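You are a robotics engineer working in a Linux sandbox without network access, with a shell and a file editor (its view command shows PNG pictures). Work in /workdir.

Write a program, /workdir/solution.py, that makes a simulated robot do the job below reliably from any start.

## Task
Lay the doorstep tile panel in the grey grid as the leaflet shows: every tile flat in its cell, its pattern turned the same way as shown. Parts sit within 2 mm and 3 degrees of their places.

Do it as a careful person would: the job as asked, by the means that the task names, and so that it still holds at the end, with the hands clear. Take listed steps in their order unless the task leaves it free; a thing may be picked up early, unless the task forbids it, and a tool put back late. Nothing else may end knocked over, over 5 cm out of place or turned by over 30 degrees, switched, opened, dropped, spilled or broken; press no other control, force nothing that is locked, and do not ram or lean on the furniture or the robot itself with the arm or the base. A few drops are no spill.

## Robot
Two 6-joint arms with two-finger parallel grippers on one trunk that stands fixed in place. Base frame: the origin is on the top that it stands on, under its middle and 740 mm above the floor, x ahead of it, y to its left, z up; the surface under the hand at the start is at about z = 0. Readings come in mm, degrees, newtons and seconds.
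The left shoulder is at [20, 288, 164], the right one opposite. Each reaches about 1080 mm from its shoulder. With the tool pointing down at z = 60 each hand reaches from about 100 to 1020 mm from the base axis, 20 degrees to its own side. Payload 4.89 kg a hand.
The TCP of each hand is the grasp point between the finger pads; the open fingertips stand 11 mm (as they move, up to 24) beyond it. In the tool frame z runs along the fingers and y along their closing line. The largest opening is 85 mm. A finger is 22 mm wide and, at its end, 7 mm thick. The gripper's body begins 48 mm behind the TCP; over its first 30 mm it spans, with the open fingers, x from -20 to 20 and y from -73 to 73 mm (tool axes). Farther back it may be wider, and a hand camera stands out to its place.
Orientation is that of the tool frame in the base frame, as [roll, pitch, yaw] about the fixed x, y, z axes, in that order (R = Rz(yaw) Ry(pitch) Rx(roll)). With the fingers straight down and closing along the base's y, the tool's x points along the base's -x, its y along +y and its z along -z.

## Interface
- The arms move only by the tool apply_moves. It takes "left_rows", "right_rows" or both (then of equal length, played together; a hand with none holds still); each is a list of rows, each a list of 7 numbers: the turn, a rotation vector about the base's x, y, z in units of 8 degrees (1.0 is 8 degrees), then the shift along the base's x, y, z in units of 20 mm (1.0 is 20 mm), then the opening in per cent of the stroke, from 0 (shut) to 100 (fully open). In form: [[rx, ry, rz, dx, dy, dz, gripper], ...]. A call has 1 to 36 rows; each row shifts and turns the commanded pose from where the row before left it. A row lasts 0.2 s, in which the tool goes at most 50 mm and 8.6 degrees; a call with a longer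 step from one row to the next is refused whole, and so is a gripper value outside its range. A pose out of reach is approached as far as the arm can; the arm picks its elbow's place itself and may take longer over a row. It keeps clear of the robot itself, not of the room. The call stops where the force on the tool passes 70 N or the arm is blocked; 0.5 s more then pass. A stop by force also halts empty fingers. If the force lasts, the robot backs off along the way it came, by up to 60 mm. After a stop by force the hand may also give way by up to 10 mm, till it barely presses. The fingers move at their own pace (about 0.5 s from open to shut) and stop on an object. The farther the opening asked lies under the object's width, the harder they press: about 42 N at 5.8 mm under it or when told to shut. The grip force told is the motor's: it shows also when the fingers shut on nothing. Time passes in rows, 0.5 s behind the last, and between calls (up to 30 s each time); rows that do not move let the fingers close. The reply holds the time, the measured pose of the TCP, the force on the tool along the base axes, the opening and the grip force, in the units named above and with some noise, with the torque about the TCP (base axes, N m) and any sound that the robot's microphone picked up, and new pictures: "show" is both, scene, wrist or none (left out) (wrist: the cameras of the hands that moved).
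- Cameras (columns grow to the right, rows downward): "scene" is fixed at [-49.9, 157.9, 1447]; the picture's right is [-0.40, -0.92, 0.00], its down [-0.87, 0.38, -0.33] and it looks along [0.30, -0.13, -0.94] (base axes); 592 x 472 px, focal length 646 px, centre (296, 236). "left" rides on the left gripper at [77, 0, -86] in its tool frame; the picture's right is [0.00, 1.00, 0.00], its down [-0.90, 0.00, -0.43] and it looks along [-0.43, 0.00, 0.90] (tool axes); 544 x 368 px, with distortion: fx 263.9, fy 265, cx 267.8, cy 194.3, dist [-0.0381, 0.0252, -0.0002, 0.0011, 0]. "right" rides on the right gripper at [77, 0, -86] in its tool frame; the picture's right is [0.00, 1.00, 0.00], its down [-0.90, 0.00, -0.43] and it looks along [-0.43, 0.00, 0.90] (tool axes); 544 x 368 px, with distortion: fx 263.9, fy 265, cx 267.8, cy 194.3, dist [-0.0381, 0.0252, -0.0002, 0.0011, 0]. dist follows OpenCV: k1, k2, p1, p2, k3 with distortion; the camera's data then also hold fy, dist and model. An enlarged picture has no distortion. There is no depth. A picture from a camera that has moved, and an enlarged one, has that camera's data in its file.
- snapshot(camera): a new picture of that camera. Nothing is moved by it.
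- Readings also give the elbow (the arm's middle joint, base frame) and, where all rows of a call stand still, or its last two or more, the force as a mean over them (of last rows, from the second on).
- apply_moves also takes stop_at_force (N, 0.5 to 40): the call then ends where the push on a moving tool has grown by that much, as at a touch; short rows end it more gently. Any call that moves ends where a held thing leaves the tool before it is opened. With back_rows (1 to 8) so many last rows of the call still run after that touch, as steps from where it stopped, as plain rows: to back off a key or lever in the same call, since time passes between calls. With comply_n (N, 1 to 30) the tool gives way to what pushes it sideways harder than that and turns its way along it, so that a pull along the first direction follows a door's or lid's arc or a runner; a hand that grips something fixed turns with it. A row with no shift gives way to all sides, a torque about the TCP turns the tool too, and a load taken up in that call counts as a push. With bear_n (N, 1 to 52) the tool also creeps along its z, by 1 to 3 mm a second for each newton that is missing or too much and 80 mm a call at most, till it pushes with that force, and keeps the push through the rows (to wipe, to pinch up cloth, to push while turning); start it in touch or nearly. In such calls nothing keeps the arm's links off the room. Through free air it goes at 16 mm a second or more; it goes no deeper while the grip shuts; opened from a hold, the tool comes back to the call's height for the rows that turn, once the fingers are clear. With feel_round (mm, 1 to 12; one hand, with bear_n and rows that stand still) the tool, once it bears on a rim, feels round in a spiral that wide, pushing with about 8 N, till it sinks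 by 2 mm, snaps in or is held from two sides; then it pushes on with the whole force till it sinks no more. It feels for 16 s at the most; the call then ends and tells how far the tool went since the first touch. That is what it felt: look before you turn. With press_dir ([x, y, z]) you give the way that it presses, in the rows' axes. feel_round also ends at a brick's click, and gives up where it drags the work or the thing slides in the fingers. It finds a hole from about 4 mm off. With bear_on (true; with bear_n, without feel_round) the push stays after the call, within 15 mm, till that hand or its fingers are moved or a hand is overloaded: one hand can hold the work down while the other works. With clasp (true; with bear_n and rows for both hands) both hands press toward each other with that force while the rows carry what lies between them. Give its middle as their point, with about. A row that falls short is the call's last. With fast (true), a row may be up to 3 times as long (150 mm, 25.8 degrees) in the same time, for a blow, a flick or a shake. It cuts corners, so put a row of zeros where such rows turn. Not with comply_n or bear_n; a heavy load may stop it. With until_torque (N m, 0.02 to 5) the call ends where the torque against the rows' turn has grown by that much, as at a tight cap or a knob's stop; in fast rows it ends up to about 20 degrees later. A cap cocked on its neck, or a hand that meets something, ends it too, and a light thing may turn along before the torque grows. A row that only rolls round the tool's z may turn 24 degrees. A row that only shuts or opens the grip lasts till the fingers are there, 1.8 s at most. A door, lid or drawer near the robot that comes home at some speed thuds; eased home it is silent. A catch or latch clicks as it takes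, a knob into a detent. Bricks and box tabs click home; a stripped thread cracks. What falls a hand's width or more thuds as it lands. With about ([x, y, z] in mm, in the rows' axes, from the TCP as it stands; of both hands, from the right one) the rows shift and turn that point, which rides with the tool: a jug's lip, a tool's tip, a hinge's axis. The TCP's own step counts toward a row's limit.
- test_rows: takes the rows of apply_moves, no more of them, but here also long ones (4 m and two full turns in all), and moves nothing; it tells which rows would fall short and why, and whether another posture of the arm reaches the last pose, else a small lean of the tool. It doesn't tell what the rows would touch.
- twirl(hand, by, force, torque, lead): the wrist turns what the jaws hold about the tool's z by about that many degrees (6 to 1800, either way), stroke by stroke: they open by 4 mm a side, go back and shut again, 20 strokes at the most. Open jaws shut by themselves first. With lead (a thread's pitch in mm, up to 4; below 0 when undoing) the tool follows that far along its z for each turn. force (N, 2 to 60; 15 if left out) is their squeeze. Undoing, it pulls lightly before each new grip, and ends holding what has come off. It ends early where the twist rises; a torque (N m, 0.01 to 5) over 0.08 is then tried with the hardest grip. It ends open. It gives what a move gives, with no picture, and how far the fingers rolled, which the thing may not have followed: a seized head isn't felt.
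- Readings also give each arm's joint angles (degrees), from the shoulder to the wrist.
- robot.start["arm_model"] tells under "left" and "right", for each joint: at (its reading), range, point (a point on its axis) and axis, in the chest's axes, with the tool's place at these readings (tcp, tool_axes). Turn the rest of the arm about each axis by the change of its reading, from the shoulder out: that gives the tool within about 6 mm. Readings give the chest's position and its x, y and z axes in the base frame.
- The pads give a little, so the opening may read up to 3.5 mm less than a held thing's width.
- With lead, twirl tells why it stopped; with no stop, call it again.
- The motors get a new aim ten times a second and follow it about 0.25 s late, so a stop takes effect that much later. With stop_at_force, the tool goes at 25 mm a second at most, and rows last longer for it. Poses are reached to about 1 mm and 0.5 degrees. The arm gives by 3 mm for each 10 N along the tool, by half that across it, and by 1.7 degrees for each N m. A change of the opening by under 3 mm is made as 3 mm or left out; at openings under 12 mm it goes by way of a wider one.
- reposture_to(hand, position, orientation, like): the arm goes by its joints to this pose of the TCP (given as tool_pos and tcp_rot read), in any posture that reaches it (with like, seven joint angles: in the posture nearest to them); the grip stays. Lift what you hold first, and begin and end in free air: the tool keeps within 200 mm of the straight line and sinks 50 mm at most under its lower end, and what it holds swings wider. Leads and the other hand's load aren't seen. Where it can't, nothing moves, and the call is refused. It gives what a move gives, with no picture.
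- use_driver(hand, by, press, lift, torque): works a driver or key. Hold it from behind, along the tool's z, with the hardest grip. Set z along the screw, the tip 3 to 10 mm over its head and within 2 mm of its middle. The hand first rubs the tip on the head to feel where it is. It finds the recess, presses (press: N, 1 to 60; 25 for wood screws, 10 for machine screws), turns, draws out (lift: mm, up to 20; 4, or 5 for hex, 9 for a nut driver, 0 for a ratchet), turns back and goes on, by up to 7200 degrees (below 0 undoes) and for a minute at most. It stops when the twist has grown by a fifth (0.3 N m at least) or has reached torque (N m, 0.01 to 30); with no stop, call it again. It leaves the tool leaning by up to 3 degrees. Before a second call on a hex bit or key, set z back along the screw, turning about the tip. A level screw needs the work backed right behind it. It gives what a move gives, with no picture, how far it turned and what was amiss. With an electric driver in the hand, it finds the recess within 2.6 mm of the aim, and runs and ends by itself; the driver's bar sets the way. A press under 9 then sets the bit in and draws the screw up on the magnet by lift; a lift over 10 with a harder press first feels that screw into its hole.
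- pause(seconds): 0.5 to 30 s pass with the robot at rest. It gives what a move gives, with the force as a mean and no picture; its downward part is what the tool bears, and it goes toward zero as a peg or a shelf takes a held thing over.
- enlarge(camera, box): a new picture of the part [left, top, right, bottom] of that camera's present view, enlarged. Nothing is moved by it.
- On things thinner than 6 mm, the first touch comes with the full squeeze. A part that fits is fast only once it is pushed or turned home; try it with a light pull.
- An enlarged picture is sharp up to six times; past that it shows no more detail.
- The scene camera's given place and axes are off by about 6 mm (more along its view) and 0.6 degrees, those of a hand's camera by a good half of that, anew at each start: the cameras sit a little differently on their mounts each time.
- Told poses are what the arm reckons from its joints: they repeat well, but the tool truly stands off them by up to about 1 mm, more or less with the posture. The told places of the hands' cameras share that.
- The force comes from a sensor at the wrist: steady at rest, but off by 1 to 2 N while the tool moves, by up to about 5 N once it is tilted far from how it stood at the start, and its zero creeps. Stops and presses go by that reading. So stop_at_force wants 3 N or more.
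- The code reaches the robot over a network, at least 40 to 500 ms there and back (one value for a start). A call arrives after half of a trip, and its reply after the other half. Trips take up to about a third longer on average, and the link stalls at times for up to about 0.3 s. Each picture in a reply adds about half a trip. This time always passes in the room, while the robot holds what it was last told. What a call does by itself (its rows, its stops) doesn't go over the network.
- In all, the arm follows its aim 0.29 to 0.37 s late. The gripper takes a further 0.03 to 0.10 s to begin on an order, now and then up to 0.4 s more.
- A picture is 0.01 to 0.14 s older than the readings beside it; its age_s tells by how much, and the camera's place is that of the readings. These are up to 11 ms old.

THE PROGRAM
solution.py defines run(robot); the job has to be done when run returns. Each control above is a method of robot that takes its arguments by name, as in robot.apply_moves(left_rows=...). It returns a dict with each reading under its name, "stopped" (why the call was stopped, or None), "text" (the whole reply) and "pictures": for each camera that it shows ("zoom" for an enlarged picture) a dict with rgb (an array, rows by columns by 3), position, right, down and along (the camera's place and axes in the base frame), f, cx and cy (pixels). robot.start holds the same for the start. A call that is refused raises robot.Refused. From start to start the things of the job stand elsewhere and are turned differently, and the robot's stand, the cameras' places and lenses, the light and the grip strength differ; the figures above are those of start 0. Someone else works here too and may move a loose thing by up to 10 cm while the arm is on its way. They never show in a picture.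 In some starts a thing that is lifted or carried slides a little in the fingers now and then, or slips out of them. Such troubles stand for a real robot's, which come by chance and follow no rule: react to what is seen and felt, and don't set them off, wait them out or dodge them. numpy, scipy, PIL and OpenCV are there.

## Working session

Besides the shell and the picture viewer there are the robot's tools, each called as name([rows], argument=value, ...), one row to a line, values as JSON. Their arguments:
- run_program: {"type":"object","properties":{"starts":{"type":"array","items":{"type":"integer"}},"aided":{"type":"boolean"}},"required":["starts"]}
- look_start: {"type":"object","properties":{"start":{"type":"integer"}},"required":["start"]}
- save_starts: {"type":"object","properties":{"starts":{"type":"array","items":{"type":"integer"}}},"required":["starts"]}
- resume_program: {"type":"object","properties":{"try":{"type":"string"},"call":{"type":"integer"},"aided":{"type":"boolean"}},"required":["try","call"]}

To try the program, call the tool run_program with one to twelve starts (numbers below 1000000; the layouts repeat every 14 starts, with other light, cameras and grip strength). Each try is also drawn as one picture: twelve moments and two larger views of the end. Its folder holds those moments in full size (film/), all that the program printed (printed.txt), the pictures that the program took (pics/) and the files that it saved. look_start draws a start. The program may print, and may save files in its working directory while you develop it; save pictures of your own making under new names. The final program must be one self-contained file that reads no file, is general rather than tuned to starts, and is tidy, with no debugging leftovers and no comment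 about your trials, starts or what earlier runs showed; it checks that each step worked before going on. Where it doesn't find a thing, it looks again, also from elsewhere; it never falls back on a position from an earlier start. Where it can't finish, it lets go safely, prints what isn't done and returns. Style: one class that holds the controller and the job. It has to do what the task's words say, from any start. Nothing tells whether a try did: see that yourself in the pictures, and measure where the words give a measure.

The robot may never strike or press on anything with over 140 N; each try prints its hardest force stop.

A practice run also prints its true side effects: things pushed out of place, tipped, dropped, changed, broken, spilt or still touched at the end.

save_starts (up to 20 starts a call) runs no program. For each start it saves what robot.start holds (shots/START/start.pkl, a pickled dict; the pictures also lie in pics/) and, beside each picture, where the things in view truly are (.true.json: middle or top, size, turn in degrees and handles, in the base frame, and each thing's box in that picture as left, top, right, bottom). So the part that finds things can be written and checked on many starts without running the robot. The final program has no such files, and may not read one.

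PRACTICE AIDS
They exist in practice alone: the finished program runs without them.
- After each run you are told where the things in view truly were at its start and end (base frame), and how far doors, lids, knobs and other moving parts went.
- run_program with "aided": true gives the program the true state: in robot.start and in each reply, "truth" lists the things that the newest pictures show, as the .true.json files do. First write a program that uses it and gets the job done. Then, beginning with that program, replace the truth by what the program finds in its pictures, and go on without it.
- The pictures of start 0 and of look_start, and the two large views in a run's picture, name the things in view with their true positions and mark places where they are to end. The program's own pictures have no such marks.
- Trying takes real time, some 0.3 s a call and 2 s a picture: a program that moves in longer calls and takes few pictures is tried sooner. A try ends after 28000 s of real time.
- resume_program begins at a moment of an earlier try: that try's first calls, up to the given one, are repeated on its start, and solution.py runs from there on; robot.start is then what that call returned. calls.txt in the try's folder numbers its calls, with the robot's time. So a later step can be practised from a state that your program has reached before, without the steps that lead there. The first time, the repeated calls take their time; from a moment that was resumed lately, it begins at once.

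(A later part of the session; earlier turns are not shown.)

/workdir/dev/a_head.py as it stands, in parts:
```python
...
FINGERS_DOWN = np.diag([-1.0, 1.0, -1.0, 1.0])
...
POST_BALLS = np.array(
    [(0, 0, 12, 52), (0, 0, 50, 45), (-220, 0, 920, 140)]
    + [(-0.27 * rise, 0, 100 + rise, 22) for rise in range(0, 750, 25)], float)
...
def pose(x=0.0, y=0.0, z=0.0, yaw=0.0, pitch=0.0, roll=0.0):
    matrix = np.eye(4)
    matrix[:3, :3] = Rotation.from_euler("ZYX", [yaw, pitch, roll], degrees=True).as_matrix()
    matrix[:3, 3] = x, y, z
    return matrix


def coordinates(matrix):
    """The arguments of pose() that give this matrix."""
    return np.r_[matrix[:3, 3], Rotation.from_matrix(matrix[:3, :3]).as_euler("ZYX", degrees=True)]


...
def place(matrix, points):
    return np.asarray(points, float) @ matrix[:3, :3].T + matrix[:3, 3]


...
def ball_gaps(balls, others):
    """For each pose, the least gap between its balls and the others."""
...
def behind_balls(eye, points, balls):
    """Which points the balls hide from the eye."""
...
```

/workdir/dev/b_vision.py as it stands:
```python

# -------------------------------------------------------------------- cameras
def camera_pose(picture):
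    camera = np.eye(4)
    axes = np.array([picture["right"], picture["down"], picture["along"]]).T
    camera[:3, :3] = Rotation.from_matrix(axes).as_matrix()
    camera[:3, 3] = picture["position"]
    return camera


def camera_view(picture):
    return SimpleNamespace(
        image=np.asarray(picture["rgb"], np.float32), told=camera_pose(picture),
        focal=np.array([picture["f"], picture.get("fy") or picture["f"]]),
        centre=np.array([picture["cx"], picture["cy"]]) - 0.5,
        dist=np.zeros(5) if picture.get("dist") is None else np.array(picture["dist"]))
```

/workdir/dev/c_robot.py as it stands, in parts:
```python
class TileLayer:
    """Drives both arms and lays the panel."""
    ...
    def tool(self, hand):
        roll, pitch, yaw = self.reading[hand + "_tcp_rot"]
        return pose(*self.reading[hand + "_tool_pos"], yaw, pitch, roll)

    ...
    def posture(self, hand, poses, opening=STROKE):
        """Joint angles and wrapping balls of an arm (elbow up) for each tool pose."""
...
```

run_program(starts=[15,16,17,18,19,20,21,22,23,24,25,26], aided=true)

```text
start 15: the program ran to its end; ended at 59 s after 26 calls; force stops 0; side effects: none; picture: runs/008_start15/film.png
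truly, at the start (base frame, mm): flower tile middle [420.0, -199.0, 6.0], turned 119.0 degrees; black triangle tile middle [388.0, 170.0, 6.0], turned 119.0 degrees; black triangle tile middle [157.0, -114.0, 6.0], turned -180.0 degrees; black triangle tile middle [496.0, -285.0, 6.0], turned -179.0 degrees; red oblong tile middle [219.0, 366.0, 6.0], turned 121.0 degrees; green oblong tile middle [294.0, -216.0, 6.0], turned -91.0 degrees; red oblong tile middle [365.0, -477.0, 6.0], turned 92.0 degrees; green oblong tile middle [291.0, 188.0, 6.0], turned 59.0 degrees; blue fan tile middle [468.0, 78.0, 6.0], turned -59.0 degrees; blue fan tile middle [482.0, 249.0, 6.0], turned 131.0 degrees; blue fan tile middle [146.0, -321.0, 6.0], turned 154.0 degrees; blue fan tile middle [484.0, -16.0, 6.0], turned 11.0 degrees; sawtooth border tile middle [292.0, -355.0, 6.0], turned -89.0 degrees; leaflet middle [628.0, -68.0, 133.0], turned -90.0 degrees
truly, at the end (base frame, mm): black triangle tile middle [388.0, 170.0, 6.0], turned 119.0 degrees; black triangle tile middle [136.0, 67.0, 6.0], turned 36.0 degrees; black triangle tile middle [157.0, -114.0, 6.0], turned -180.0 degrees; red oblong tile middle [219.0, 366.0, 6.0], turned 121.0 degrees; green oblong tile middle [294.0, -216.0, 6.0], turned -91.0 degrees; red oblong tile middle [365.0, -477.0, 6.0], turned 92.0 degrees; blue fan tile middle [468.0, 78.0, 6.0], turned -59.0 degrees; blue fan tile middle [482.0, 249.0, 6.0], turned 131.0 degrees; blue fan tile middle [146.0, -321.0, 6.0], turned 154.0 degrees; blue fan tile middle [484.0, -16.0, 6.0], turned 11.0 degrees; sawtooth border tile middle [292.0, -355.0, 6.0], turned -89.0 degrees; sawtooth border tile middle [137.0, 202.0, 6.0], turned -137.0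 degrees
time_s: 31.5
left_tool_pos: [223.1, 468.3, 344.4]
left_tcp_rot: [179.9, -0.1, -48.1]
left_force: [0.4, -0.4, 0.3]
left_wrist_torque: [0.05, 0.05, 0.01]
left_grip_width: 85.1
left_grip_force: 0.1
left_joint angles: [-68.7, -54.4, 0.0, 117.8, 63.3, 89.9, 63.2]
left_elbow: [-59.0, 95.0, 410.8]
left han
time_s: 55.7
left_tool_pos: [440.3, 610.3, 330.1]
left_tcp_rot: [179.8, 0.1, -134.9]
left_force: [-0.2, -0.3, 0.4]
left_wrist_torque: [0.03, -0.02, 0.0]
left_grip_width: 85.1
left_grip_force: 0.1
left_joint angles: [-44.8, -12.0, 0.0, 103.1, 91.2, 90.2, 0.3]
left_elbow: [2.0, 352.9, 580.0]
right_too

start 16: the program ran to its end; ended at 65 s after 26 calls; force stops 0; side effects: none; picture: runs/008_start16/film.png
truly, at the start (base frame, mm): flower tile middle [201.0, -390.0, 6.0], turned -58.0 degrees; black triangle tile middle [153.0, -41.0, 6.0], turned -76.0 degrees; black triangle tile middle [167.0, 57.0, 6.0], turned -127.0 degrees; black triangle tile middle [422.0, -274.0, 6.0], turned 174.0 degrees; black triangle tile middle [236.0, -293.0, 6.0], turned -94.0 degrees; red oblong tile middle [326.0, 78.0, 6.0], turned 14.0 degrees; green oblong tile middle [93.0, -142.0, 6.0], turned 26.0 degrees; red oblong tile middle [510.0, -446.0, 6.0], turned -171.0 degrees; green oblong tile middle [255.0, 354.0, 6.0], turned -158.0 degrees; blue fan tile middle [467.0, -87.0, 6.0], turned 64.0 degrees; blue fan tile middle [581.0, 185.0, 6.0], turned 165.0 degrees; blue fan tile middle [31.0, -231.0, 6.0], turned -58.0 degrees; blue fan tile middle [480.0, -165.0, 6.0], turned 52.0 degrees; sawtooth border tile middle [330.0, -500.0, 6.0], turned 84.0 degrees; sawtooth border tile middle [243.0, 186.0, 6.0], turned -121.0 degrees; leaflet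 middle [636.0, -84.0, 133.0], turned -90.0 degrees
truly, at the end (base frame, mm): black triangle tile middle [153.0, -41.0, 6.0], turned -76.0 degrees; black triangle tile middle [167.0, 57.0, 6.0], turned -127.0 degrees; black triangle tile middle [422.0, -274.0, 6.0], turned 174.0 degrees; black triangle tile middle [236.0, -293.0, 6.0], turned -94.0 degrees; red oblong tile middle [326.0, 78.0, 6.0], turned 14.0 degrees; green oblong tile middle [93.0, -142.0, 6.0], turned 26.0 degrees; red oblong tile middle [510.0, -446.0, 6.0], turned -171.0 degrees; green oblong tile middle [255.0, 354.0, 6.0], turned -158.0 degrees; blue fan tile middle [467.0, -87.0, 6.0], turned 64.0 degrees; blue fan tile middle [581.0, 185.0, 6.0], turned 165.0 degrees; blue fan tile middle [31.0, -231.0, 6.0], turned -58.0 degrees; blue fan tile middle [480.0, -165.0, 6.0], turned 52.0 degrees; sawtooth border tile middle [330.0, -500.0, 6.0], turned 84.0 degrees; sawtooth border tile middle [243.0, 186.0, 6.0], turned -121.0 degrees
time_s: 35.1
left_tool_pos: [224.5, 463.9, 344.9]
left_tcp_rot: [179.9, 0.2, -51.6]
left_force: [-0.1, 0.0, 0.0]
left_wrist_torque: [0.02, 0.0, 0.01]
left_grip_width: 85.1
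left_grip_force: 0.0
left_joint angles: [-66.3, -54.2, 0.0, 117.8, 63.6, 90.2, 62.1]
left_elbow: [-72.3, 102.1, 413.0]
left hand
time_s: 61.1
left_tool_pos: [440.4, 610.6, 329.3]
left_tcp_rot: [-179.9, -0.2, -135.0]
left_force: [-0.1, -0.1, -0.1]
left_wrist_torque: [0.02, 0.0, 0.02]
left_grip_width: 85.1
left_grip_force: 0.0
left_joint angles: [-45.1, -11.9, 0.0, 103.1, 91.0, 89.9, -0.1]
left_elbow: [3.0, 353.0, 579.9]
right_

start 17: the program ran to its end; ended at 68 s after 26 calls; force stops 0; side effects: none; picture: runs/008_start17/film.png
truly, at the start (base frame, mm): flower tile middle [405.0, -247.0, 6.0], turned 55.0 degrees; black triangle tile middle [8.0, 240.0, 6.0], turned -54.0 degrees; black triangle tile middle [187.0, -173.0, 6.0], turned -156.0 degrees; red oblong tile middle [-15.0, 122.0, 6.0], turned -63.0 degrees; green oblong tile middle [289.0, -188.0, 6.0], turned -26.0 degrees; red oblong tile middle [389.0, -371.0, 6.0], turned 18.0 degrees; green oblong tile middle [194.0, 436.0, 6.0], turned 76.0 degrees; blue fan tile middle [408.0, -24.0, 6.0], turned -79.0 degrees; blue fan tile middle [415.0, 135.0, 6.0], turned 138.0 degrees; blue fan tile middle [200.0, -349.0, 6.0], turned -36.0 degrees; blue fan tile middle [461.0, 384.0, 6.0], turned 57.0 degrees; sawtooth border tile middle [142.0, -282.0, 6.0], turned 83.0 degrees; sawtooth border tile middle [369.0, 341.0, 6.0], turned -2.0 degrees; leaflet middle [570.0, 28.0, 133.0], turned -91.0 degrees
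truly, at the end (base frame, mm): flower tile middle [405.0, -247.0, 6.0], turned 55.0 degrees; black triangle tile middle [8.0, 240.0, 6.0], turned -54.0 degrees; black triangle tile middle [187.0, -173.0, 6.0], turned -156.0 degrees; red oblong tile middle [-15.0, 122.0, 6.0], turned -63.0 degrees; green oblong tile middle [194.0, 436.0, 6.0], turned 76.0 degrees; blue fan tile middle [408.0, -24.0, 6.0], turned -79.0 degrees; blue fan tile middle [415.0, 135.0, 6.0], turned 138.0 degrees; blue fan tile middle [200.0, -349.0, 6.0], turned -36.0 degrees; blue fan tile middle [461.0, 384.0, 6.0], turned 57.0 degrees; sawtooth border tile middle [142.0, -282.0, 6.0], turned 83.0 degrees; sawtooth border tile middle [369.0, 341.0, 6.0], turned -2.0 degrees
time_s: 36.6
left_tool_pos: [224.2, 467.2, 344.2]
left_tcp_rot: [-179.9, 0.2, -49.3]
left_force: [0.1, -0.2, -0.5]
left_wrist_torque: [0.03, -0.02, 0.0]
left_grip_width: 85.3
left_grip_force: 0.0
left_joint angles: [-67.4, -54.3, 0.0, 118.0, 63.9, 90.2, 63.3]
left_elbow: [-66.0, 98.9, 412.0]
left ha
time_s: 63.9
left_tool_pos: [439.7, 609.4, 329.5]
left_tcp_rot: [179.8, 0.1, -135.2]
left_force: [-0.5, -0.8, 0.3]
left_wrist_torque: [0.12, -0.08, 0.01]
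left_grip_width: 85.3
left_grip_force: 0.0
left_joint angles: [-44.8, -12.1, 0.0, 103.2, 91.2, 90.2, 0.0]
left_elbow: [2.0, 351.7, 580.0]
right_to

start 18: the program ran to its end; ended at 64 s after 26 calls; force stops 0; side effects: none; picture: runs/008_start18/film.png
truly, at the start (base frame, mm): flower tile middle [267.0, -330.0, 6.0], turned -89.0 degrees; black triangle tile middle [249.0, 52.0, 6.0], turned 63.0 degrees; black triangle tile middle [109.0, 61.0, 6.0], turned -9.0 degrees; black triangle tile middle [320.0, -505.0, 6.0], turned 50.0 degrees; black triangle tile middle [463.0, -191.0, 6.0], turned -57.0 degrees; red oblong tile middle [453.0, 115.0, 6.0], turned 103.0 degrees; green oblong tile middle [163.0, -53.0, 6.0], turned 121.0 degrees; red oblong tile middle [139.0, -199.0, 6.0], turned -82.0 degrees; green oblong tile middle [295.0, 137.0, 6.0], turned -13.0 degrees; blue fan tile middle [226.0, 336.0, 6.0], turned 124.0 degrees; blue fan tile middle [373.0, 244.0, 6.0], turned -21.0 degrees; blue fan tile middle [472.0, -504.0, 6.0], turned -36.0 degrees; blue fan tile middle [470.0, 11.0, 6.0], turned -32.0 degrees; sawtooth border tile middle [234.0, -569.0, 6.0], turned -86.0 degrees; sawtooth border tile middle [172.0, 224.0, 6.0], turned -111.0 degrees; leaflet middle [626.0, -42.0, 133.0], turned -95.0 degrees
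truly, at the end (base frame, mm): black triangle tile middle [320.0, -505.0, 6.0], turned 50.0 degrees; green oblong tile middle [295.0, 137.0, 6.0], turned -13.0 degrees; blue fan tile middle [226.0, 336.0, 6.0], turned 124.0 degrees; blue fan tile middle [373.0, 244.0, 6.0], turned -21.0 degrees; blue fan tile middle [472.0, -504.0, 6.0], turned -36.0 degrees; blue fan tile middle [470.0, 11.0, 6.0], turned -32.0 degrees; sawtooth border tile middle [234.0, -569.0, 6.0], turned -86.0 degrees
time_s: 34.3
left_tool_pos: [224.4, 466.5, 344.3]
left_tcp_rot: [179.7, -0.1, -50.3]
left_force: [0.3, -0.5, 0.1]
left_wrist_torque: [0.08, 0.04, 0.0]
left_grip_width: 85.2
left_grip_force: 0.0
left_joint angles: [-67.4, -54.1, 0.0, 117.8, 63.4, 90.0, 62.3]
left_elbow: [-66.1, 99.0, 412.9]
left hand
time_s: 60.0
left_tool_pos: [440.5, 610.3, 330.0]
left_tcp_rot: [-179.6, 0.1, -134.9]
left_force: [-0.6, -0.5, -0.1]
left_wrist_torque: [0.07, -0.1, 0.0]
left_grip_width: 85.2
left_grip_force: 0.1
left_joint angles: [-45.2, -12.1, 0.0, 103.3, 91.2, 89.6, 0.0]
left_elbow: [1.8, 351.9, 580.0]
right_to

start 19: the program ran to its end; ended at 63 s after 26 calls; force stops 0; side effects: none; picture: runs/008_start19/film.png
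truly, at the start (base frame, mm): flower tile middle [328.0, -203.0, 6.0], turned -3.0 degrees; black triangle tile middle [324.0, 248.0, 6.0], turned -132.0 degrees; black triangle tile middle [457.0, 288.0, 6.0], turned 40.0 degrees; black triangle tile middle [238.0, -245.0, 6.0], turned 71.0 degrees; black triangle tile middle [315.0, -109.0, 6.0], turned -146.0 degrees; red oblong tile middle [350.0, 499.0, 6.0], turned 82.0 degrees; green oblong tile middle [464.0, -56.0, 6.0], turned 39.0 degrees; red oblong tile middle [108.0, 91.0, 6.0], turned -13.0 degrees; green oblong tile middle [479.0, 54.0, 6.0], turned -31.0 degrees; blue fan tile middle [390.0, 294.0, 6.0], turned 83.0 degrees; blue fan tile middle [405.0, -165.0, 6.0], turned -146.0 degrees; blue fan tile middle [395.0, 218.0, 6.0], turned 161.0 degrees; sawtooth border tile middle [333.0, -355.0, 6.0], turned 94.0 degrees; sawtooth border tile middle [288.0, 362.0, 6.0], turned 78.0 degrees; leaflet middle [643.0, 23.0, 133.0], turned -89.0 degrees
truly, at the end (base frame, mm): flower tile middle [328.0, -203.0, 6.0], turned -3.0 degrees; black triangle tile middle [324.0, 248.0, 6.0], turned -132.0 degrees; black triangle tile middle [457.0, 288.0, 6.0], turned 40.0 degrees; black triangle tile middle [315.0, -109.0, 6.0], turned -146.0 degrees; red oblong tile middle [350.0, 499.0, 6.0], turned 82.0 degrees; green oblong tile middle [464.0, -56.0, 6.0], turned 39.0 degrees; red oblong tile middle [108.0, 91.0, 6.0], turned -13.0 degrees; green oblong tile middle [479.0, 54.0, 6.0], turned -31.0 degrees; blue fan tile middle [390.0, 294.0, 6.0], turned 83.0 degrees; blue fan tile middle [405.0, -165.0, 6.0], turned -146.0 degrees; blue fan tile middle [395.0, 218.0, 6.0], turned 161.0 degrees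; sawtooth border tile middle [333.0, -355.0, 6.0], turned 94.0 degrees; sawtooth border tile middle [288.0, 362.0, 6.0], turned 78.0 degrees
time_s: 33.5
left_tool_pos: [224.7, 464.1, 345.5]
left_tcp_rot: [179.7, -0.1, -52.6]
left_force: [0.0, 0.5, 0.0]
left_wrist_torque: [-0.08, -0.02, 0.01]
left_grip_width: 85.2
left_grip_force: 0.1
left_joint angles: [-66.8, -54.1, 0.0, 117.6, 63.2, 90.0, 60.6]
left_elbow: [-69.0, 101.0, 413.0]
left h
time_s: 59.2
left_tool_pos: [440.3, 610.3, 330.2]
left_tcp_rot: [-179.8, -0.2, -134.7]
left_force: [-0.6, 0.4, -0.5]
left_wrist_torque: [-0.08, -0.09, 0.03]
left_grip_width: 85.2
left_grip_force: 0.0
left_joint angles: [-45.1, -12.0, 0.0, 103.0, 90.9, 89.8, 0.2]
left_elbow: [3.0, 352.9, 579.9]
right

start 20: the program ran to its end; ended at 66 s after 26 calls; force stops 0; side effects: none; picture: runs/008_start20/film.png
truly, at the start (base frame, mm): flower tile middle [232.0, -285.0, 6.0], turned 13.0 degrees; black triangle tile middle [503.0, -10.0, 6.0], turned 129.0 degrees; black triangle tile middle [355.0, 56.0, 6.0], turned -68.0 degrees; black triangle tile middle [159.0, -219.0, 6.0], turned 10.0 degrees; black triangle tile middle [407.0, -384.0, 6.0], turned -47.0 degrees; red oblong tile middle [346.0, 323.0, 6.0], turned -111.0 degrees; green oblong tile middle [314.0, -474.0, 6.0], turned -12.0 degrees; red oblong tile middle [512.0, -405.0, 6.0], turned -136.0 degrees; green oblong tile middle [114.0, -108.0, 6.0], turned -158.0 degrees; blue fan tile middle [128.0, 229.0, 6.0], turned 96.0 degrees; blue fan tile middle [484.0, 155.0, 6.0], turned 93.0 degrees; blue fan tile middle [168.0, -373.0, 6.0], turned 24.0 degrees; blue fan tile middle [475.0, -151.0, 6.0], turned 122.0 degrees; sawtooth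 border tile middle [174.0, -531.0, 6.0], turned 17.0 degrees; sawtooth border tile middle [356.0, 179.0, 6.0], turned 167.0 degrees; leaflet middle [648.0, -116.0, 133.0], turned -88.0 degrees
truly, at the end (base frame, mm): flower tile middle [232.0, -285.0, 6.0], turned 13.0 degrees; black triangle tile middle [503.0, -10.0, 6.0], turned 129.0 degrees; black triangle tile middle [355.0, 56.0, 6.0], turned -68.0 degrees; black triangle tile middle [159.0, -219.0, 6.0], turned 10.0 degrees; black triangle tile middle [407.0, -384.0, 6.0], turned -47.0 degrees; red oblong tile middle [346.0, 323.0, 6.0], turned -111.0 degrees; green oblong tile middle [314.0, -474.0, 6.0], turned -12.0 degrees; red oblong tile middle [512.0, -405.0, 6.0], turned -136.0 degrees; green oblong tile middle [114.0, -108.0, 6.0], turned -158.0 degrees; blue fan tile middle [128.0, 229.0, 6.0], turned 96.0 degrees; blue fan tile middle [484.0, 155.0, 6.0], turned 93.0 degrees; blue fan tile middle [475.0, -151.0, 6.0], turned 122.0 degrees; sawtooth border tile middle [174.0, -531.0, 6.0], turned 17.0 degrees; sawtooth border tile middle [356.0, 179.0, 6.0], turned 167.0 degrees
time_s: 35.0
left_tool_pos: [224.3, 465.5, 344.5]
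left_tcp_rot: [-179.8, -0.3, -50.7]
left_force: [0.2, -0.2, -0.3]
left_wrist_torque: [0.05, 0.03, 0.02]
left_grip_width: 85.1
left_grip_force: 0.1
left_joint angles: [-68.2, -54.7, 0.0, 117.9, 63.2, 89.6, 61.1]
left_elbow: [-61.9, 94.9, 410.3]
left h
time_s: 61.5
left_tool_pos: [440.1, 609.6, 330.1]
left_tcp_rot: [179.9, 0.1, -135.1]
left_force: [-0.7, -0.2, 0.1]
left_wrist_torque: [0.0, -0.08, 0.02]
left_grip_width: 85.1
left_grip_force: 0.0
left_joint angles: [-44.8, -12.1, 0.0, 103.2, 91.3, 90.1, 0.1]
left_elbow: [2.2, 352.0, 580.1]
right_too

start 21: the program ran to its end; ended at 60 s after 26 calls; force stops 0; side effects: none; picture: runs/008_start21/film.png
truly, at the start (base frame, mm): flower tile middle [307.0, -96.0, 6.0], turned 35.0 degrees; black triangle tile middle [132.0, 517.0, 6.0], turned -175.0 degrees; black triangle tile middle [420.0, -321.0, 6.0], turned -60.0 degrees; red oblong tile middle [465.0, 190.0, 6.0], turned 79.0 degrees; green oblong tile middle [540.0, -170.0, 6.0], turned -2.0 degrees; red oblong tile middle [127.0, -26.0, 6.0], turned 28.0 degrees; green oblong tile middle [288.0, 301.0, 6.0], turned 66.0 degrees; blue fan tile middle [489.0, 102.0, 6.0], turned 172.0 degrees; blue fan tile middle [246.0, 390.0, 6.0], turned -63.0 degrees; blue fan tile middle [475.0, 14.0, 6.0], turned 41.0 degrees; blue fan tile middle [502.0, 339.0, 6.0], turned -94.0 degrees; sawtooth border tile middle [232.0, -303.0, 6.0], turned -175.0 degrees; sawtooth border tile middle [408.0, 324.0, 6.0], turned 147.0 degrees; leaflet middle [636.0, 87.0, 133.0], turned -89.0 degrees
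truly, at the end (base frame, mm): flower tile middle [307.0, -96.0, 6.0], turned 35.0 degrees; black triangle tile middle [132.0, 517.0, 6.0], turned -175.0 degrees; black triangle tile middle [140.0, 71.0, 6.0], turned -87.0 degrees; red oblong tile middle [465.0, 190.0, 6.0], turned 79.0 degrees; green oblong tile middle [540.0, -170.0, 6.0], turned -2.0 degrees; red oblong tile middle [127.0, -26.0, 6.0], turned 28.0 degrees; green oblong tile middle [288.0, 301.0, 6.0], turned 66.0 degrees; blue fan tile middle [489.0, 102.0, 6.0], turned 172.0 degrees; blue fan tile middle [246.0, 390.0, 6.0], turned -63.0 degrees; blue fan tile middle [475.0, 14.0, 6.0], turned 41.0 degrees; blue fan tile middle [502.0, 339.0, 6.0], turned -94.0 degrees; sawtooth border tile middle [408.0, 324.0, 6.0], turned 147.0 degrees
time_s: 32.0
left_tool_pos: [223.5, 466.4, 344.8]
left_tcp_rot: [179.9, 0.1, -50.6]
left_force: [-0.1, -0.1, 0.0]
left_wrist_torque: [0.02, -0.02, 0.0]
left_grip_width: 85.1
left_grip_force: 0.1
left_joint angles: [-67.7, -54.4, 0.0, 117.8, 63.4, 90.1, 61.7]
left_elbow: [-65.1, 98.0, 411.1]
left han
time_s: 56.4
left_tool_pos: [439.8, 610.5, 330.6]
left_tcp_rot: [179.8, 0.2, -135.2]
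left_force: [-0.2, 0.1, -0.1]
left_wrist_torque: [0.0, -0.05, 0.01]
left_grip_width: 85.1
left_grip_force: 0.1
left_joint angles: [-44.9, -12.1, 0.0, 103.1, 91.2, 90.2, -0.1]
left_elbow: [1.9, 351.9, 580.0]
right_to

start 22: the program ran to its end; ended at 58 s after 26 calls; force stops 0; side effects: none; picture: runs/008_start22/film.png
truly, at the start (base frame, mm): flower tile middle [444.0, -179.0, 6.0], turned 149.0 degrees; black triangle tile middle [167.0, 228.0, 6.0], turned 88.0 degrees; black triangle tile middle [71.0, 296.0, 6.0], turned 22.0 degrees; black triangle tile middle [468.0, 88.0, 6.0], turned 92.0 degrees; black triangle tile middle [193.0, 4.0, 6.0], turned 90.0 degrees; red oblong tile middle [117.0, 93.0, 6.0], turned 158.0 degrees; green oblong tile middle [233.0, -145.0, 6.0], turned -150.0 degrees; red oblong tile middle [273.0, -263.0, 6.0], turned 41.0 degrees; green oblong tile middle [330.0, 257.0, 6.0], turned 115.0 degrees; blue fan tile middle [474.0, 466.0, 6.0], turned -69.0 degrees; blue fan tile middle [172.0, 173.0, 6.0], turned -4.0 degrees; blue fan tile middle [466.0, -71.0, 6.0], turned 12.0 degrees; blue fan tile middle [444.0, 258.0, 6.0], turned -20.0 degrees; sawtooth border tile middle [354.0, -394.0, 6.0], turned 92.0 degrees; sawtooth border tile middle [255.0, 304.0, 6.0], turned 1.0 degrees; leaflet middle [637.0, 55.0, 133.0], turned -85.0 degrees
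truly, at the end (base frame, mm): flower tile middle [444.0, -179.0, 6.0], turned 149.0 degrees; black triangle tile middle [167.0, 228.0, 6.0], turned 88.0 degrees; black triangle tile middle [71.0, 296.0, 6.0], turned 22.0 degrees; black triangle tile middle [468.0, 88.0, 6.0], turned 92.0 degrees; black triangle tile middle [193.0, 4.0, 6.0], turned 90.0 degrees; red oblong tile middle [117.0, 93.0, 6.0], turned 158.0 degrees; green oblong tile middle [233.0, -145.0, 6.0], turned -150.0 degrees; red oblong tile middle [273.0, -263.0, 6.0], turned 41.0 degrees; green oblong tile middle [330.0, 257.0, 6.0], turned 115.0 degrees; blue fan tile middle [474.0, 466.0, 6.0], turned -69.0 degrees; blue fan tile middle [172.0, 173.0, 6.0], turned -4.0 degrees; blue fan tile middle [466.0, -71.0, 6.0], turned 12.0 degrees; blue fan tile middle [444.0, 258.0, 6.0], turned -20.0 degrees; sawtooth border tile middle [354.0, -394.0, 6.0], turned 92.0 degrees; sawtooth border tile middle [255.0, 304.0, 6.0], turned 1.0 degrees
time_s: 30.9
left_tool_pos: [224.2, 465.5, 343.7]
left_tcp_rot: [-180.0, -0.2, -51.6]
left_force: [-0.1, -0.3, -0.8]
left_wrist_torque: [0.06, -0.01, 0.03]
left_grip_width: 85.2
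left_grip_force: 0.2
left_joint angles: [-67.7, -54.4, 0.0, 117.9, 63.3, 89.8, 60.7]
left_elbow: [-65.1, 97.0, 410.8]
left
time_s: 54.5
left_tool_pos: [440.1, 609.6, 330.2]
left_tcp_rot: [-179.9, 0.2, -134.8]
left_force: [-0.6, -0.4, 0.2]
left_wrist_torque: [0.04, -0.09, 0.01]
left_grip_width: 85.2
left_grip_force: 0.1
left_joint angles: [-45.0, -12.2, 0.0, 103.3, 91.3, 89.9, 0.2]
left_elbow: [1.1, 351.0, 579.1]
right_t

start 23: the program ran to its end; ended at 66 s after 26 calls; force stops 0; side effects: none; picture: runs/008_start23/film.png
truly, at the start (base frame, mm): flower tile middle [414.0, -208.0, 6.0], turned -43.0 degrees; black triangle tile middle [206.0, 225.0, 6.0], turned -165.0 degrees; black triangle tile middle [117.0, 51.0, 6.0], turned 125.0 degrees; black triangle tile middle [139.0, -87.0, 6.0], turned 73.0 degrees; black triangle tile middle [243.0, -352.0, 6.0], turned -101.0 degrees; red oblong tile middle [220.0, -207.0, 6.0], turned -170.0 degrees; green oblong tile middle [348.0, 338.0, 6.0], turned 180.0 degrees; blue fan tile middle [396.0, 200.0, 6.0], turned -118.0 degrees; blue fan tile middle [553.0, 292.0, 6.0], turned 12.0 degrees; blue fan tile middle [426.0, 19.0, 6.0], turned -80.0 degrees; sawtooth border tile middle [383.0, -383.0, 6.0], turned -13.0 degrees; sawtooth border tile middle [316.0, 487.0, 6.0], turned 13.0 degrees; leaflet middle [588.0, 13.0, 133.0], turned -91.0 degrees
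truly, at the end (base frame, mm): flower tile middle [414.0, -208.0, 6.0], turned -43.0 degrees; black triangle tile middle [117.0, 51.0, 6.0], turned 125.0 degrees; black triangle tile middle [139.0, -87.0, 6.0], turned 73.0 degrees; green oblong tile middle [-6.0, -245.0, 6.0], turned -86.0 degrees; green oblong tile middle [348.0, 338.0, 6.0], turned 180.0 degrees; blue fan tile middle [396.0, 200.0, 6.0], turned -118.0 degrees; blue fan tile middle [553.0, 292.0, 6.0], turned 12.0 degrees; blue fan tile middle [65.0, -299.0, 6.0], turned -27.0 degrees; blue fan tile middle [426.0, 19.0, 6.0], turned -80.0 degrees; sawtooth border tile middle [383.0, -383.0, 6.0], turned -13.0 degrees; sawtooth border tile middle [316.0, 487.0, 6.0], turned 13.0 degrees
time_s: 35.6
left_tool_pos: [225.6, 465.0, 344.6]
left_tcp_rot: [-179.9, 0.1, -52.0]
left_force: [0.1, 0.3, 0.5]
left_wrist_torque: [-0.03, 0.02, -0.01]
left_grip_width: 85.1
left_grip_force: 0.0
left_joint angles: [-66.6, -54.2, 0.0, 117.9, 63.8, 90.0, 61.4]
left_elbow: [-70.9, 101.0, 413.2]
left h
time_s: 61.9
left_tool_pos: [440.0, 610.4, 330.5]
left_tcp_rot: [-179.8, -0.1, -135.0]
left_force: [0.2, -0.5, 0.4]
left_wrist_torque: [0.06, 0.04, 0.01]
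left_grip_width: 85.1
left_grip_force: 0.0
left_joint angles: [-45.1, -12.0, 0.0, 103.1, 91.0, 89.8, -0.1]
left_elbow: [3.0, 351.9, 580.0]
right_t

start 24: the program ran to its end; ended at 59 s after 26 calls; force stops 0; side effects: none; picture: runs/008_start24/film.png
truly, at the start (base frame, mm): flower tile middle [84.0, -182.0, 6.0], turned -128.0 degrees; black triangle tile middle [230.0, -179.0, 6.0], turned 10.0 degrees; black triangle tile middle [244.0, 201.0, 6.0], turned 56.0 degrees; black triangle tile middle [320.0, -404.0, 6.0], turned -9.0 degrees; black triangle tile middle [368.0, -205.0, 6.0], turned -23.0 degrees; red oblong tile middle [220.0, 401.0, 6.0], turned -19.0 degrees; green oblong tile middle [105.0, -76.0, 6.0], turned -47.0 degrees; red oblong tile middle [425.0, -288.0, 6.0], turned -53.0 degrees; green oblong tile middle [428.0, 209.0, 6.0], turned -141.0 degrees; blue fan tile middle [477.0, -17.0, 6.0], turned -138.0 degrees; blue fan tile middle [451.0, 325.0, 6.0], turned 3.0 degrees; blue fan tile middle [542.0, -253.0, 6.0], turned -16.0 degrees; blue fan tile middle [328.0, 326.0, 6.0], turned -108.0 degrees; sawtooth border tile middle [409.0, -470.0, 6.0], turned 82.0 degrees; sawtooth border tile middle [191.0, 320.0, 6.0], turned 102.0 degrees; leaflet middle [640.0, 36.0, 133.0], turned -92.0 degrees
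truly, at the end (base frame, mm): flower tile middle [84.0, -182.0, 6.0], turned -128.0 degrees; black triangle tile middle [230.0, -179.0, 6.0], turned 10.0 degrees; red oblong tile middle [220.0, 401.0, 6.0], turned -19.0 degrees; green oblong tile middle [105.0, -76.0, 6.0], turned -47.0 degrees; green oblong tile middle [428.0, 209.0, 6.0], turned -141.0 degrees; blue fan tile middle [477.0, -17.0, 6.0], turned -138.0 degrees; blue fan tile middle [451.0, 325.0, 6.0], turned 3.0 degrees; blue fan tile middle [542.0, -253.0, 6.0], turned -16.0 degrees; blue fan tile middle [328.0, 326.0, 6.0], turned -108.0 degrees; sawtooth border tile middle [409.0, -470.0, 6.0], turned 82.0 degrees; sawtooth border tile middle [191.0, 320.0, 6.0], turned 102.0 degrees
time_s: 32.2
left_tool_pos: [225.2, 465.0, 346.0]
left_tcp_rot: [-179.6, -0.1, -52.6]
left_force: [0.2, -0.6, -0.3]
left_wrist_torque: [0.08, 0.02, 0.0]
left_grip_width: 85.1
left_grip_force: 0.0
left_joint angles: [-67.3, -54.5, 0.0, 117.7, 63.5, 89.7, 60.2]
left_elbow: [-66.9, 98.1, 410.9]
left ha
time_s: 55.9
left_tool_pos: [439.9, 610.3, 329.1]
left_tcp_rot: [179.8, 0.0, -134.9]
left_force: [-0.3, 0.1, -0.3]
left_wrist_torque: [-0.03, -0.04, 0.0]
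left_grip_width: 85.1
left_grip_force: 0.1
left_joint angles: [-44.9, -12.0, 0.0, 103.3, 91.3, 90.2, 0.2]
left_elbow: [1.8, 352.1, 580.1]
right_to

start 25: the program ran to its end; ended at 63 s after 26 calls; force stops 0; side effects: none; picture: runs/008_start25/film.png
truly, at the start (base frame, mm): flower tile middle [465.0, -97.0, 6.0], turned -177.0 degrees; black triangle tile middle [136.0, -19.0, 6.0], turned -110.0 degrees; black triangle tile middle [481.0, 267.0, 6.0], turned 11.0 degrees; black triangle tile middle [283.0, -266.0, 6.0], turned -31.0 degrees; black triangle tile middle [480.0, 79.0, 6.0], turned 145.0 degrees; red oblong tile middle [523.0, 421.0, 6.0], turned -14.0 degrees; green oblong tile middle [262.0, -191.0, 6.0], turned -23.0 degrees; red oblong tile middle [155.0, -227.0, 6.0], turned -95.0 degrees; green oblong tile middle [247.0, 224.0, 6.0], turned 174.0 degrees; blue fan tile middle [300.0, -384.0, 6.0], turned -16.0 degrees; blue fan tile middle [392.0, 217.0, 6.0], turned -142.0 degrees; sawtooth border tile middle [461.0, -321.0, 6.0], turned -70.0 degrees; sawtooth border tile middle [241.0, 406.0, 6.0], turned -69.0 degrees; leaflet middle [645.0, -11.0, 133.0], turned -91.0 degrees
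truly, at the end (base frame, mm): flower tile middle [465.0, -97.0, 6.0], turned -177.0 degrees; black triangle tile middle [136.0, -19.0, 6.0], turned -110.0 degrees; black triangle tile middle [481.0, 267.0, 6.0], turned 11.0 degrees; black triangle tile middle [283.0, -266.0, 6.0], turned -31.0 degrees; black triangle tile middle [480.0, 79.0, 6.0], turned 145.0 degrees; red oblong tile middle [523.0, 421.0, 6.0], turned -14.0 degrees; green oblong tile middle [262.0, -191.0, 6.0], turned -23.0 degrees; red oblong tile middle [155.0, -227.0, 6.0], turned -95.0 degrees; green oblong tile middle [247.0, 224.0, 6.0], turned 174.0 degrees; blue fan tile middle [116.0, 73.0, 6.0], turned -98.0 degrees; blue fan tile middle [117.0, 211.0, 6.0], turned -94.0 degrees; blue fan tile middle [300.0, -384.0, 6.0], turned -16.0 degrees; blue fan tile middle [392.0, 217.0, 6.0], turned -142.0 degrees; sawtooth border tile middle [461.0, -321.0, 6.0], turned -70.0 degrees; sawtooth border tile middle [241.0, 406.0, 6.0], turned -69.0 degrees
time_s: 33.8
left_tool_pos: [223.9, 467.1, 344.7]
left_tcp_rot: [179.9, -0.1, -49.4]
left_force: [0.1, -0.1, 0.2]
left_wrist_torque: [0.02, 0.02, -0.01]
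left_grip_width: 85.2
left_grip_force: 0.1
left_joint angles: [-67.9, -54.2, 0.0, 117.8, 63.4, 89.9, 62.7]
left_elbow: [-62.8, 97.9, 412.0]
left ha
time_s: 59.2
left_tool_pos: [439.8, 610.0, 330.5]
left_tcp_rot: [-179.9, 0.3, -135.0]
left_force: [-0.7, -0.1, 0.3]
left_wrist_torque: [0.01, -0.1, 0.0]
left_grip_width: 85.2
left_grip_force: 0.0
left_joint angles: [-45.0, -12.3, 0.0, 103.3, 91.3, 89.9, 0.0]
left_elbow: [1.2, 351.1, 578.9]
right_too

start 26: the program ran to its end; ended at 65 s after 26 calls; force stops 0; side effects: none; picture: runs/008_start26/film.png
truly, at the start (base frame, mm): flower tile middle [438.0, 45.0, 6.0], turned -93.0 degrees; black triangle tile middle [258.0, 286.0, 6.0], turned 57.0 degrees; black triangle tile middle [251.0, 209.0, 6.0], turned 57.0 degrees; black triangle tile middle [128.0, -52.0, 6.0], turned 137.0 degrees; black triangle tile middle [424.0, -194.0, 6.0], turned -177.0 degrees; red oblong tile middle [-13.0, 147.0, 6.0], turned 134.0 degrees; green oblong tile middle [432.0, -283.0, 6.0], turned -102.0 degrees; green oblong tile middle [110.0, 138.0, 6.0], turned -92.0 degrees; blue fan tile middle [423.0, 157.0, 6.0], turned -50.0 degrees; blue fan tile middle [386.0, 392.0, 6.0], turned -31.0 degrees; blue fan tile middle [408.0, -124.0, 6.0], turned -40.0 degrees; blue fan tile middle [98.0, 47.0, 6.0], turned 147.0 degrees; sawtooth border tile middle [270.0, -238.0, 6.0], turned -36.0 degrees; sawtooth border tile middle [267.0, 412.0, 6.0], turned -140.0 degrees; leaflet middle [593.0, 51.0, 133.0], turned -87.0 degrees
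truly, at the end (base frame, mm): flower tile middle [438.0, 45.0, 6.0], turned -93.0 degrees; black triangle tile middle [258.0, 286.0, 6.0], turned 57.0 degrees; black triangle tile middle [251.0, 209.0, 6.0], turned 57.0 degrees; black triangle tile middle [128.0, -52.0, 6.0], turned 137.0 degrees; black triangle tile middle [424.0, -194.0, 6.0], turned -177.0 degrees; red oblong tile middle [-13.0, 147.0, 6.0], turned 134.0 degrees; green oblong tile middle [432.0, -283.0, 6.0], turned -102.0 degrees; green oblong tile middle [110.0, 138.0, 6.0], turned -92.0 degrees; blue fan tile middle [423.0, 157.0, 6.0], turned -50.0 degrees; blue fan tile middle [386.0, 392.0, 6.0], turned -31.0 degrees; blue fan tile middle [408.0, -124.0, 6.0], turned -40.0 degrees; blue fan tile middle [98.0, 47.0, 6.0], turned 147.0 degrees; sawtooth border tile middle [270.0, -238.0, 6.0], turned -36.0 degrees; sawtooth border tile middle [267.0, 412.0, 6.0], turned -140.0 degrees
time_s: 35.1
left_tool_pos: [223.8, 465.3, 342.6]
left_tcp_rot: [179.6, 0.0, -51.1]
left_force: [0.2, -0.8, 0.4]
left_wrist_torque: [0.14, 0.02, 0.0]
left_grip_width: 85.2
left_grip_force: 0.2
left_joint angles: [-66.9, -54.1, 0.0, 118.0, 63.5, 90.2, 62.0]
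left_elbow: [-68.8, 100.0, 412.9]
left hand
time_s: 61.1
left_tool_pos: [440.5, 608.5, 331.2]
left_tcp_rot: [-179.9, 0.1, -135.2]
left_force: [-0.4, 0.4, -0.2]
left_wrist_torque: [-0.06, -0.05, -0.01]
left_grip_width: 85.2
left_grip_force: 0.0
left_joint angles: [-44.8, -12.2, 0.0, 103.1, 91.1, 89.9, 0.0]
left_elbow: [1.1, 352.0, 580.0]
right
```

```bash
cd /workdir; cat > dev/lib.py <<'E'
import pickle,numpy as np,cv2,sys,glob,time,json,importlib.util
np.set_printoptions(precision=2,suppress=True,linewidth=170)
src=''.join(open(f'/workdir/dev/{n}').read() for n in sorted(__import__('os').listdir('/workdir/dev')) if n[1]=='_' and n.endswith('.py'))
exec(compile(src,'main','exec'))
open('/tmp/main.py','w').write(src)
def survey(s):
    V,T,st=pickle.load(open(glob.glob(f'/workdir/runs/008_start{s}/out.pkl')[0],'rb'))
    for v in V: v.image=v.image.astype(np.float32)
    things={}
    for tr in T+[st['truth']]:
        for x in (tr['things'] if isinstance(tr,dict) else tr or []): things[x['name'],tuple(x['centre'])]=x
    class R: start=st
    return TileLayer(R),V,list(things.values())
def mosaic(ims,cols,name='/tmp/a.png'):
    h=max(i.shape[0] for i in ims);w=max(i.shape[1] for i in ims)
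    out=np.zeros((h*((len(ims)+cols-1)//cols),w*cols,3),np.uint8)
    for k,i in enumerate(ims):
        i=np.nan_to_num(i).clip(0,255)
        if i.ndim==2:i=np.dstack([i]*3)
        out[k//cols*h:k//cols*h+i.shape[0],k%cols*w:k%cols*w+i.shape[1]]=i
    cv2.imwrite(name,out[...,::-1])
E
cat > /tmp/q.py <<'E'
exec(open('/workdir/dev/lib.py').read())
ims=[];pk={}
for s in range(15,27):
    t,V,T=survey(s);print(s,len(T),end='; ')
    v=[v for v in V if hasattr(v,'leaf')][0]
    L=[x for x in T if x['name']=='leaflet'][0]
    F=pose(L['centre'][0],L['centre'][1],0,L['yaw']+90)@pose(-96,0,0,0,-60)
    a,b=np.meshgrid(np.arange(130,0,-.5),np.arange(-60,-215,-.5),indexing='ij')
    P=place(np.linalg.inv(v.camera)@F,np.stack([a,b,0*a],-1));uv=(P[...,:2]/P[...,2:]*v.focal+v.centre).astype('f4')
    ims.append(cv2.remap(v.image,uv[...,0],uv[...,1],cv2.INTER_CUBIC))
    pk[s%14]=T
mosaic(ims,4);pickle.dump(pk,open('/tmp/layouts.pkl','wb'))
for v in V:
    a=t.posture(v.hand,v.tool);print(v.hand,coordinates(v.tool@FINGERS_DOWN),[round(ball_gaps(b,POST_BALLS)[0]) for b in (a.upper,a.elbow,a.forearm,a.wrist,a.hand)])
E
python3 /tmp/q.py; grep -h -i "short" runs/008_start26/*.txt | head
```

```text
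15 16; 16 16; 17 16; 18 16; 19 16; 20 16; 21 16; 22 16; 23 16; 24 16; 25 16; 26 16; left [453.1 420.2 345.6  -0.1  19.8  -0.3] [228, 255, 370, 614, 590]
left [372.6 100.2 350.5   0.1   9.8   0.1] [220, 237, 389, 397, 359]
left [470.1   0.5 390.2  -0.  -19.6   0.1] [233, 231, 377, 362, 398]
left [ 147.3  156.4  348.8 -170.4   14.9   -0.4] [268, 466, 345, 193, 171]
left [223.8 465.3 342.6 128.9   0.    0.4] [68, 18, 36, 401, 455]
right [ 453.3 -419.9  345.2   -0.2   19.8    0. ] [228, 255, 370, 613, 590]
right [ 373.9 -101.   350.6    0.2   10.2    0.1] [220, 236, 389, 400, 361]
right [ 147.3 -156.5  347.6  170.1   15.    -0.1] [268, 467, 346, 193, 170]
right [ 225.6 -464.4  344.4 -127.6    0.    -0.2] [63, 21, 39, 403, 455]
```

View /tmp/a.png

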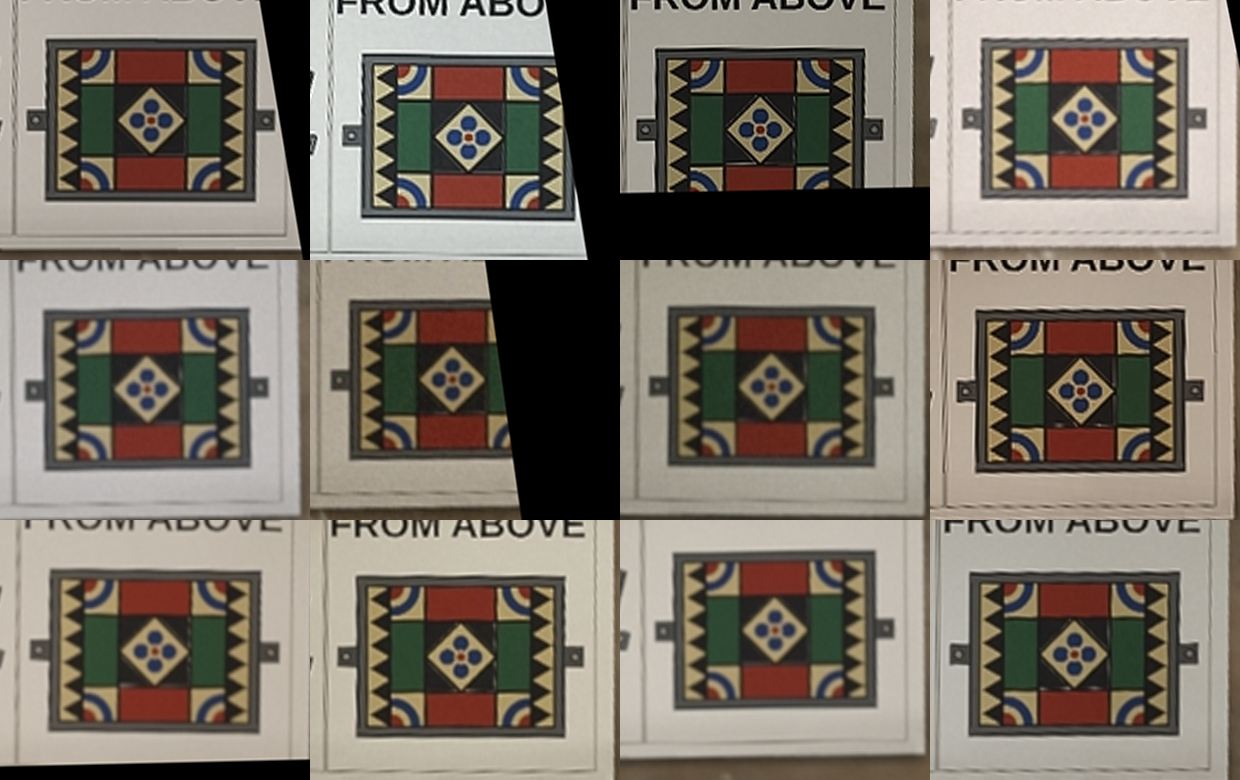

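```bash
cd /workdir && cat >> dev/b_vision.py <<'E'

def project(camera, view, points):
    """Pixels of the points; those outside the lens's field come out far off the picture."""
    local = (points - camera[:3, 3]) @ camera[:3, :3]
    x, y = np.moveaxis(local[..., :2] / np.maximum(local[..., 2:], 1), -1, 0).clip(-3, 3)
    k1, k2, p1, p2, k3 = view.dist
    r2 = np.minimum(x * x + y * y, 2)
    radial = 1 + r2 * (k1 + r2 * (k2 + r2 * k3))
    bent = [x * radial + 2 * p1 * x * y + p2 * (r2 + 2 * x * x),
            y * radial + 2 * p2 * x * y + p1 * (r2 + 2 * y * y)]
    return np.stack(bent, -1) * view.focal + view.centre


def sample(view, image, points, outside=0.0):
    """The values of an image of this view at a 2-d array of points."""
    pixels = project(view.camera, view, points).astype(np.float32)
    return cv2.remap(image, pixels, None, cv2.INTER_LINEAR, borderValue=(outside,) * 4)


def pixel_rays(view):
    """The direction in the base frame in which each pixel looks."""
    rows, columns = view.image.shape[:2]
    pixels = np.mgrid[:columns, :rows].T.reshape(-1, 1, 2)
    flat = cv2.undistortPoints((pixels - view.centre) / view.focal, np.eye(3), view.dist)
    return np.dstack([flat.reshape(rows, columns, 2), np.ones((rows, columns))]) @ view.camera[:3, :3].T

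E
cat > /tmp/q.py <<'E'
exec(open('/workdir/dev/lib.py').read())
rows=[]
pts={'flower tile':[('blue',13,13),('cream',0,24),('cream',24,0)],'black triangle tile':[('black',8,8)],'red oblong tile':[('red',0,0)],'green oblong tile':[('green',0,0)],'blue fan tile':[('blue',-.6,-.6),('cream',-13,-13),('red',13,13)],'sawtooth border tile':[('black',-6,13.7),('cream',6,0)]}
for s in range(15,27):
    t,V,T=survey(s)
    for v in V:
        if hasattr(v,'leaf'):continue
        # table colour
        X,Y=np.meshgrid(np.arange(0,520,4.),np.arange(-600,600,4.));P=np.dstack([X,Y,0*X])
        c=sample(v,v.image,P,np.nan);ok=~np.isnan(c[...,0])&~behind_balls(v.camera[:3,3],P,v.blockers)
        tab=np.median(c[ok],0)
        for x in T:
            if x['name'] not in pts: continue
            F=pose(*x['centre'][:2],12,x['yaw'])
            if behind_balls(v.camera[:3,3],F[None,:3,3],v.blockers+[0,0,0,8])[0]:continue
            for n,a,b in pts[x['name']][:1] if 'obl' in x['name'] or 'tri' in x['name'] else []:
                c=sample(v,v.image,place(F,[[(a,b,0)]]),np.nan)[0,0]
                if not np.isnan(c[0]):rows.append((n,c,tab,s))
pickle.dump(rows,open('/tmp/rows.pkl','wb'))
img=np.full((700,1400,3),255,np.uint8)
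for n,c,tab,s in rows:
    l=np.log((c+4)/(tab+4));a=l[0]-l[1];b=l[1]-l[2];L=l.mean()
    col={'black':(0,0,0),'red':(255,0,0),'green':(0,160,0)}[n]
    cv2.circle(img,(int(350+a*300),int(350-b*300)),2,col,-1);cv2.circle(img,(int(1050+a*300),int(350-L*200)),2,col,-1)
for x in (350,1050): cv2.line(img,(x,0),(x,700),(0,0,255));
cv2.line(img,(0,350),(1400,350),(0,0,255))
mosaic([img],1)
tabs=np.array([r[2] for r in rows]);print(np.percentile(tabs,[0,10,50,90,100],axis=0),np.percentile(np.log(tabs[:,:2]/tabs[:,1:]),[0,10,50,90,100],axis=0))
E
python3 /tmp/q.py
```

```text
[[ 92.86  76.58  53.84]
 [101.32  85.42  64.62]
 [119.08 100.31  78.91]
 [142.25 132.75 112.21]
 [158.45 139.83 119.34]] [[0.04 0.13]
 [0.1  0.16]
 [0.13 0.24]
 [0.2  0.31]
 [0.25 0.35]]
```

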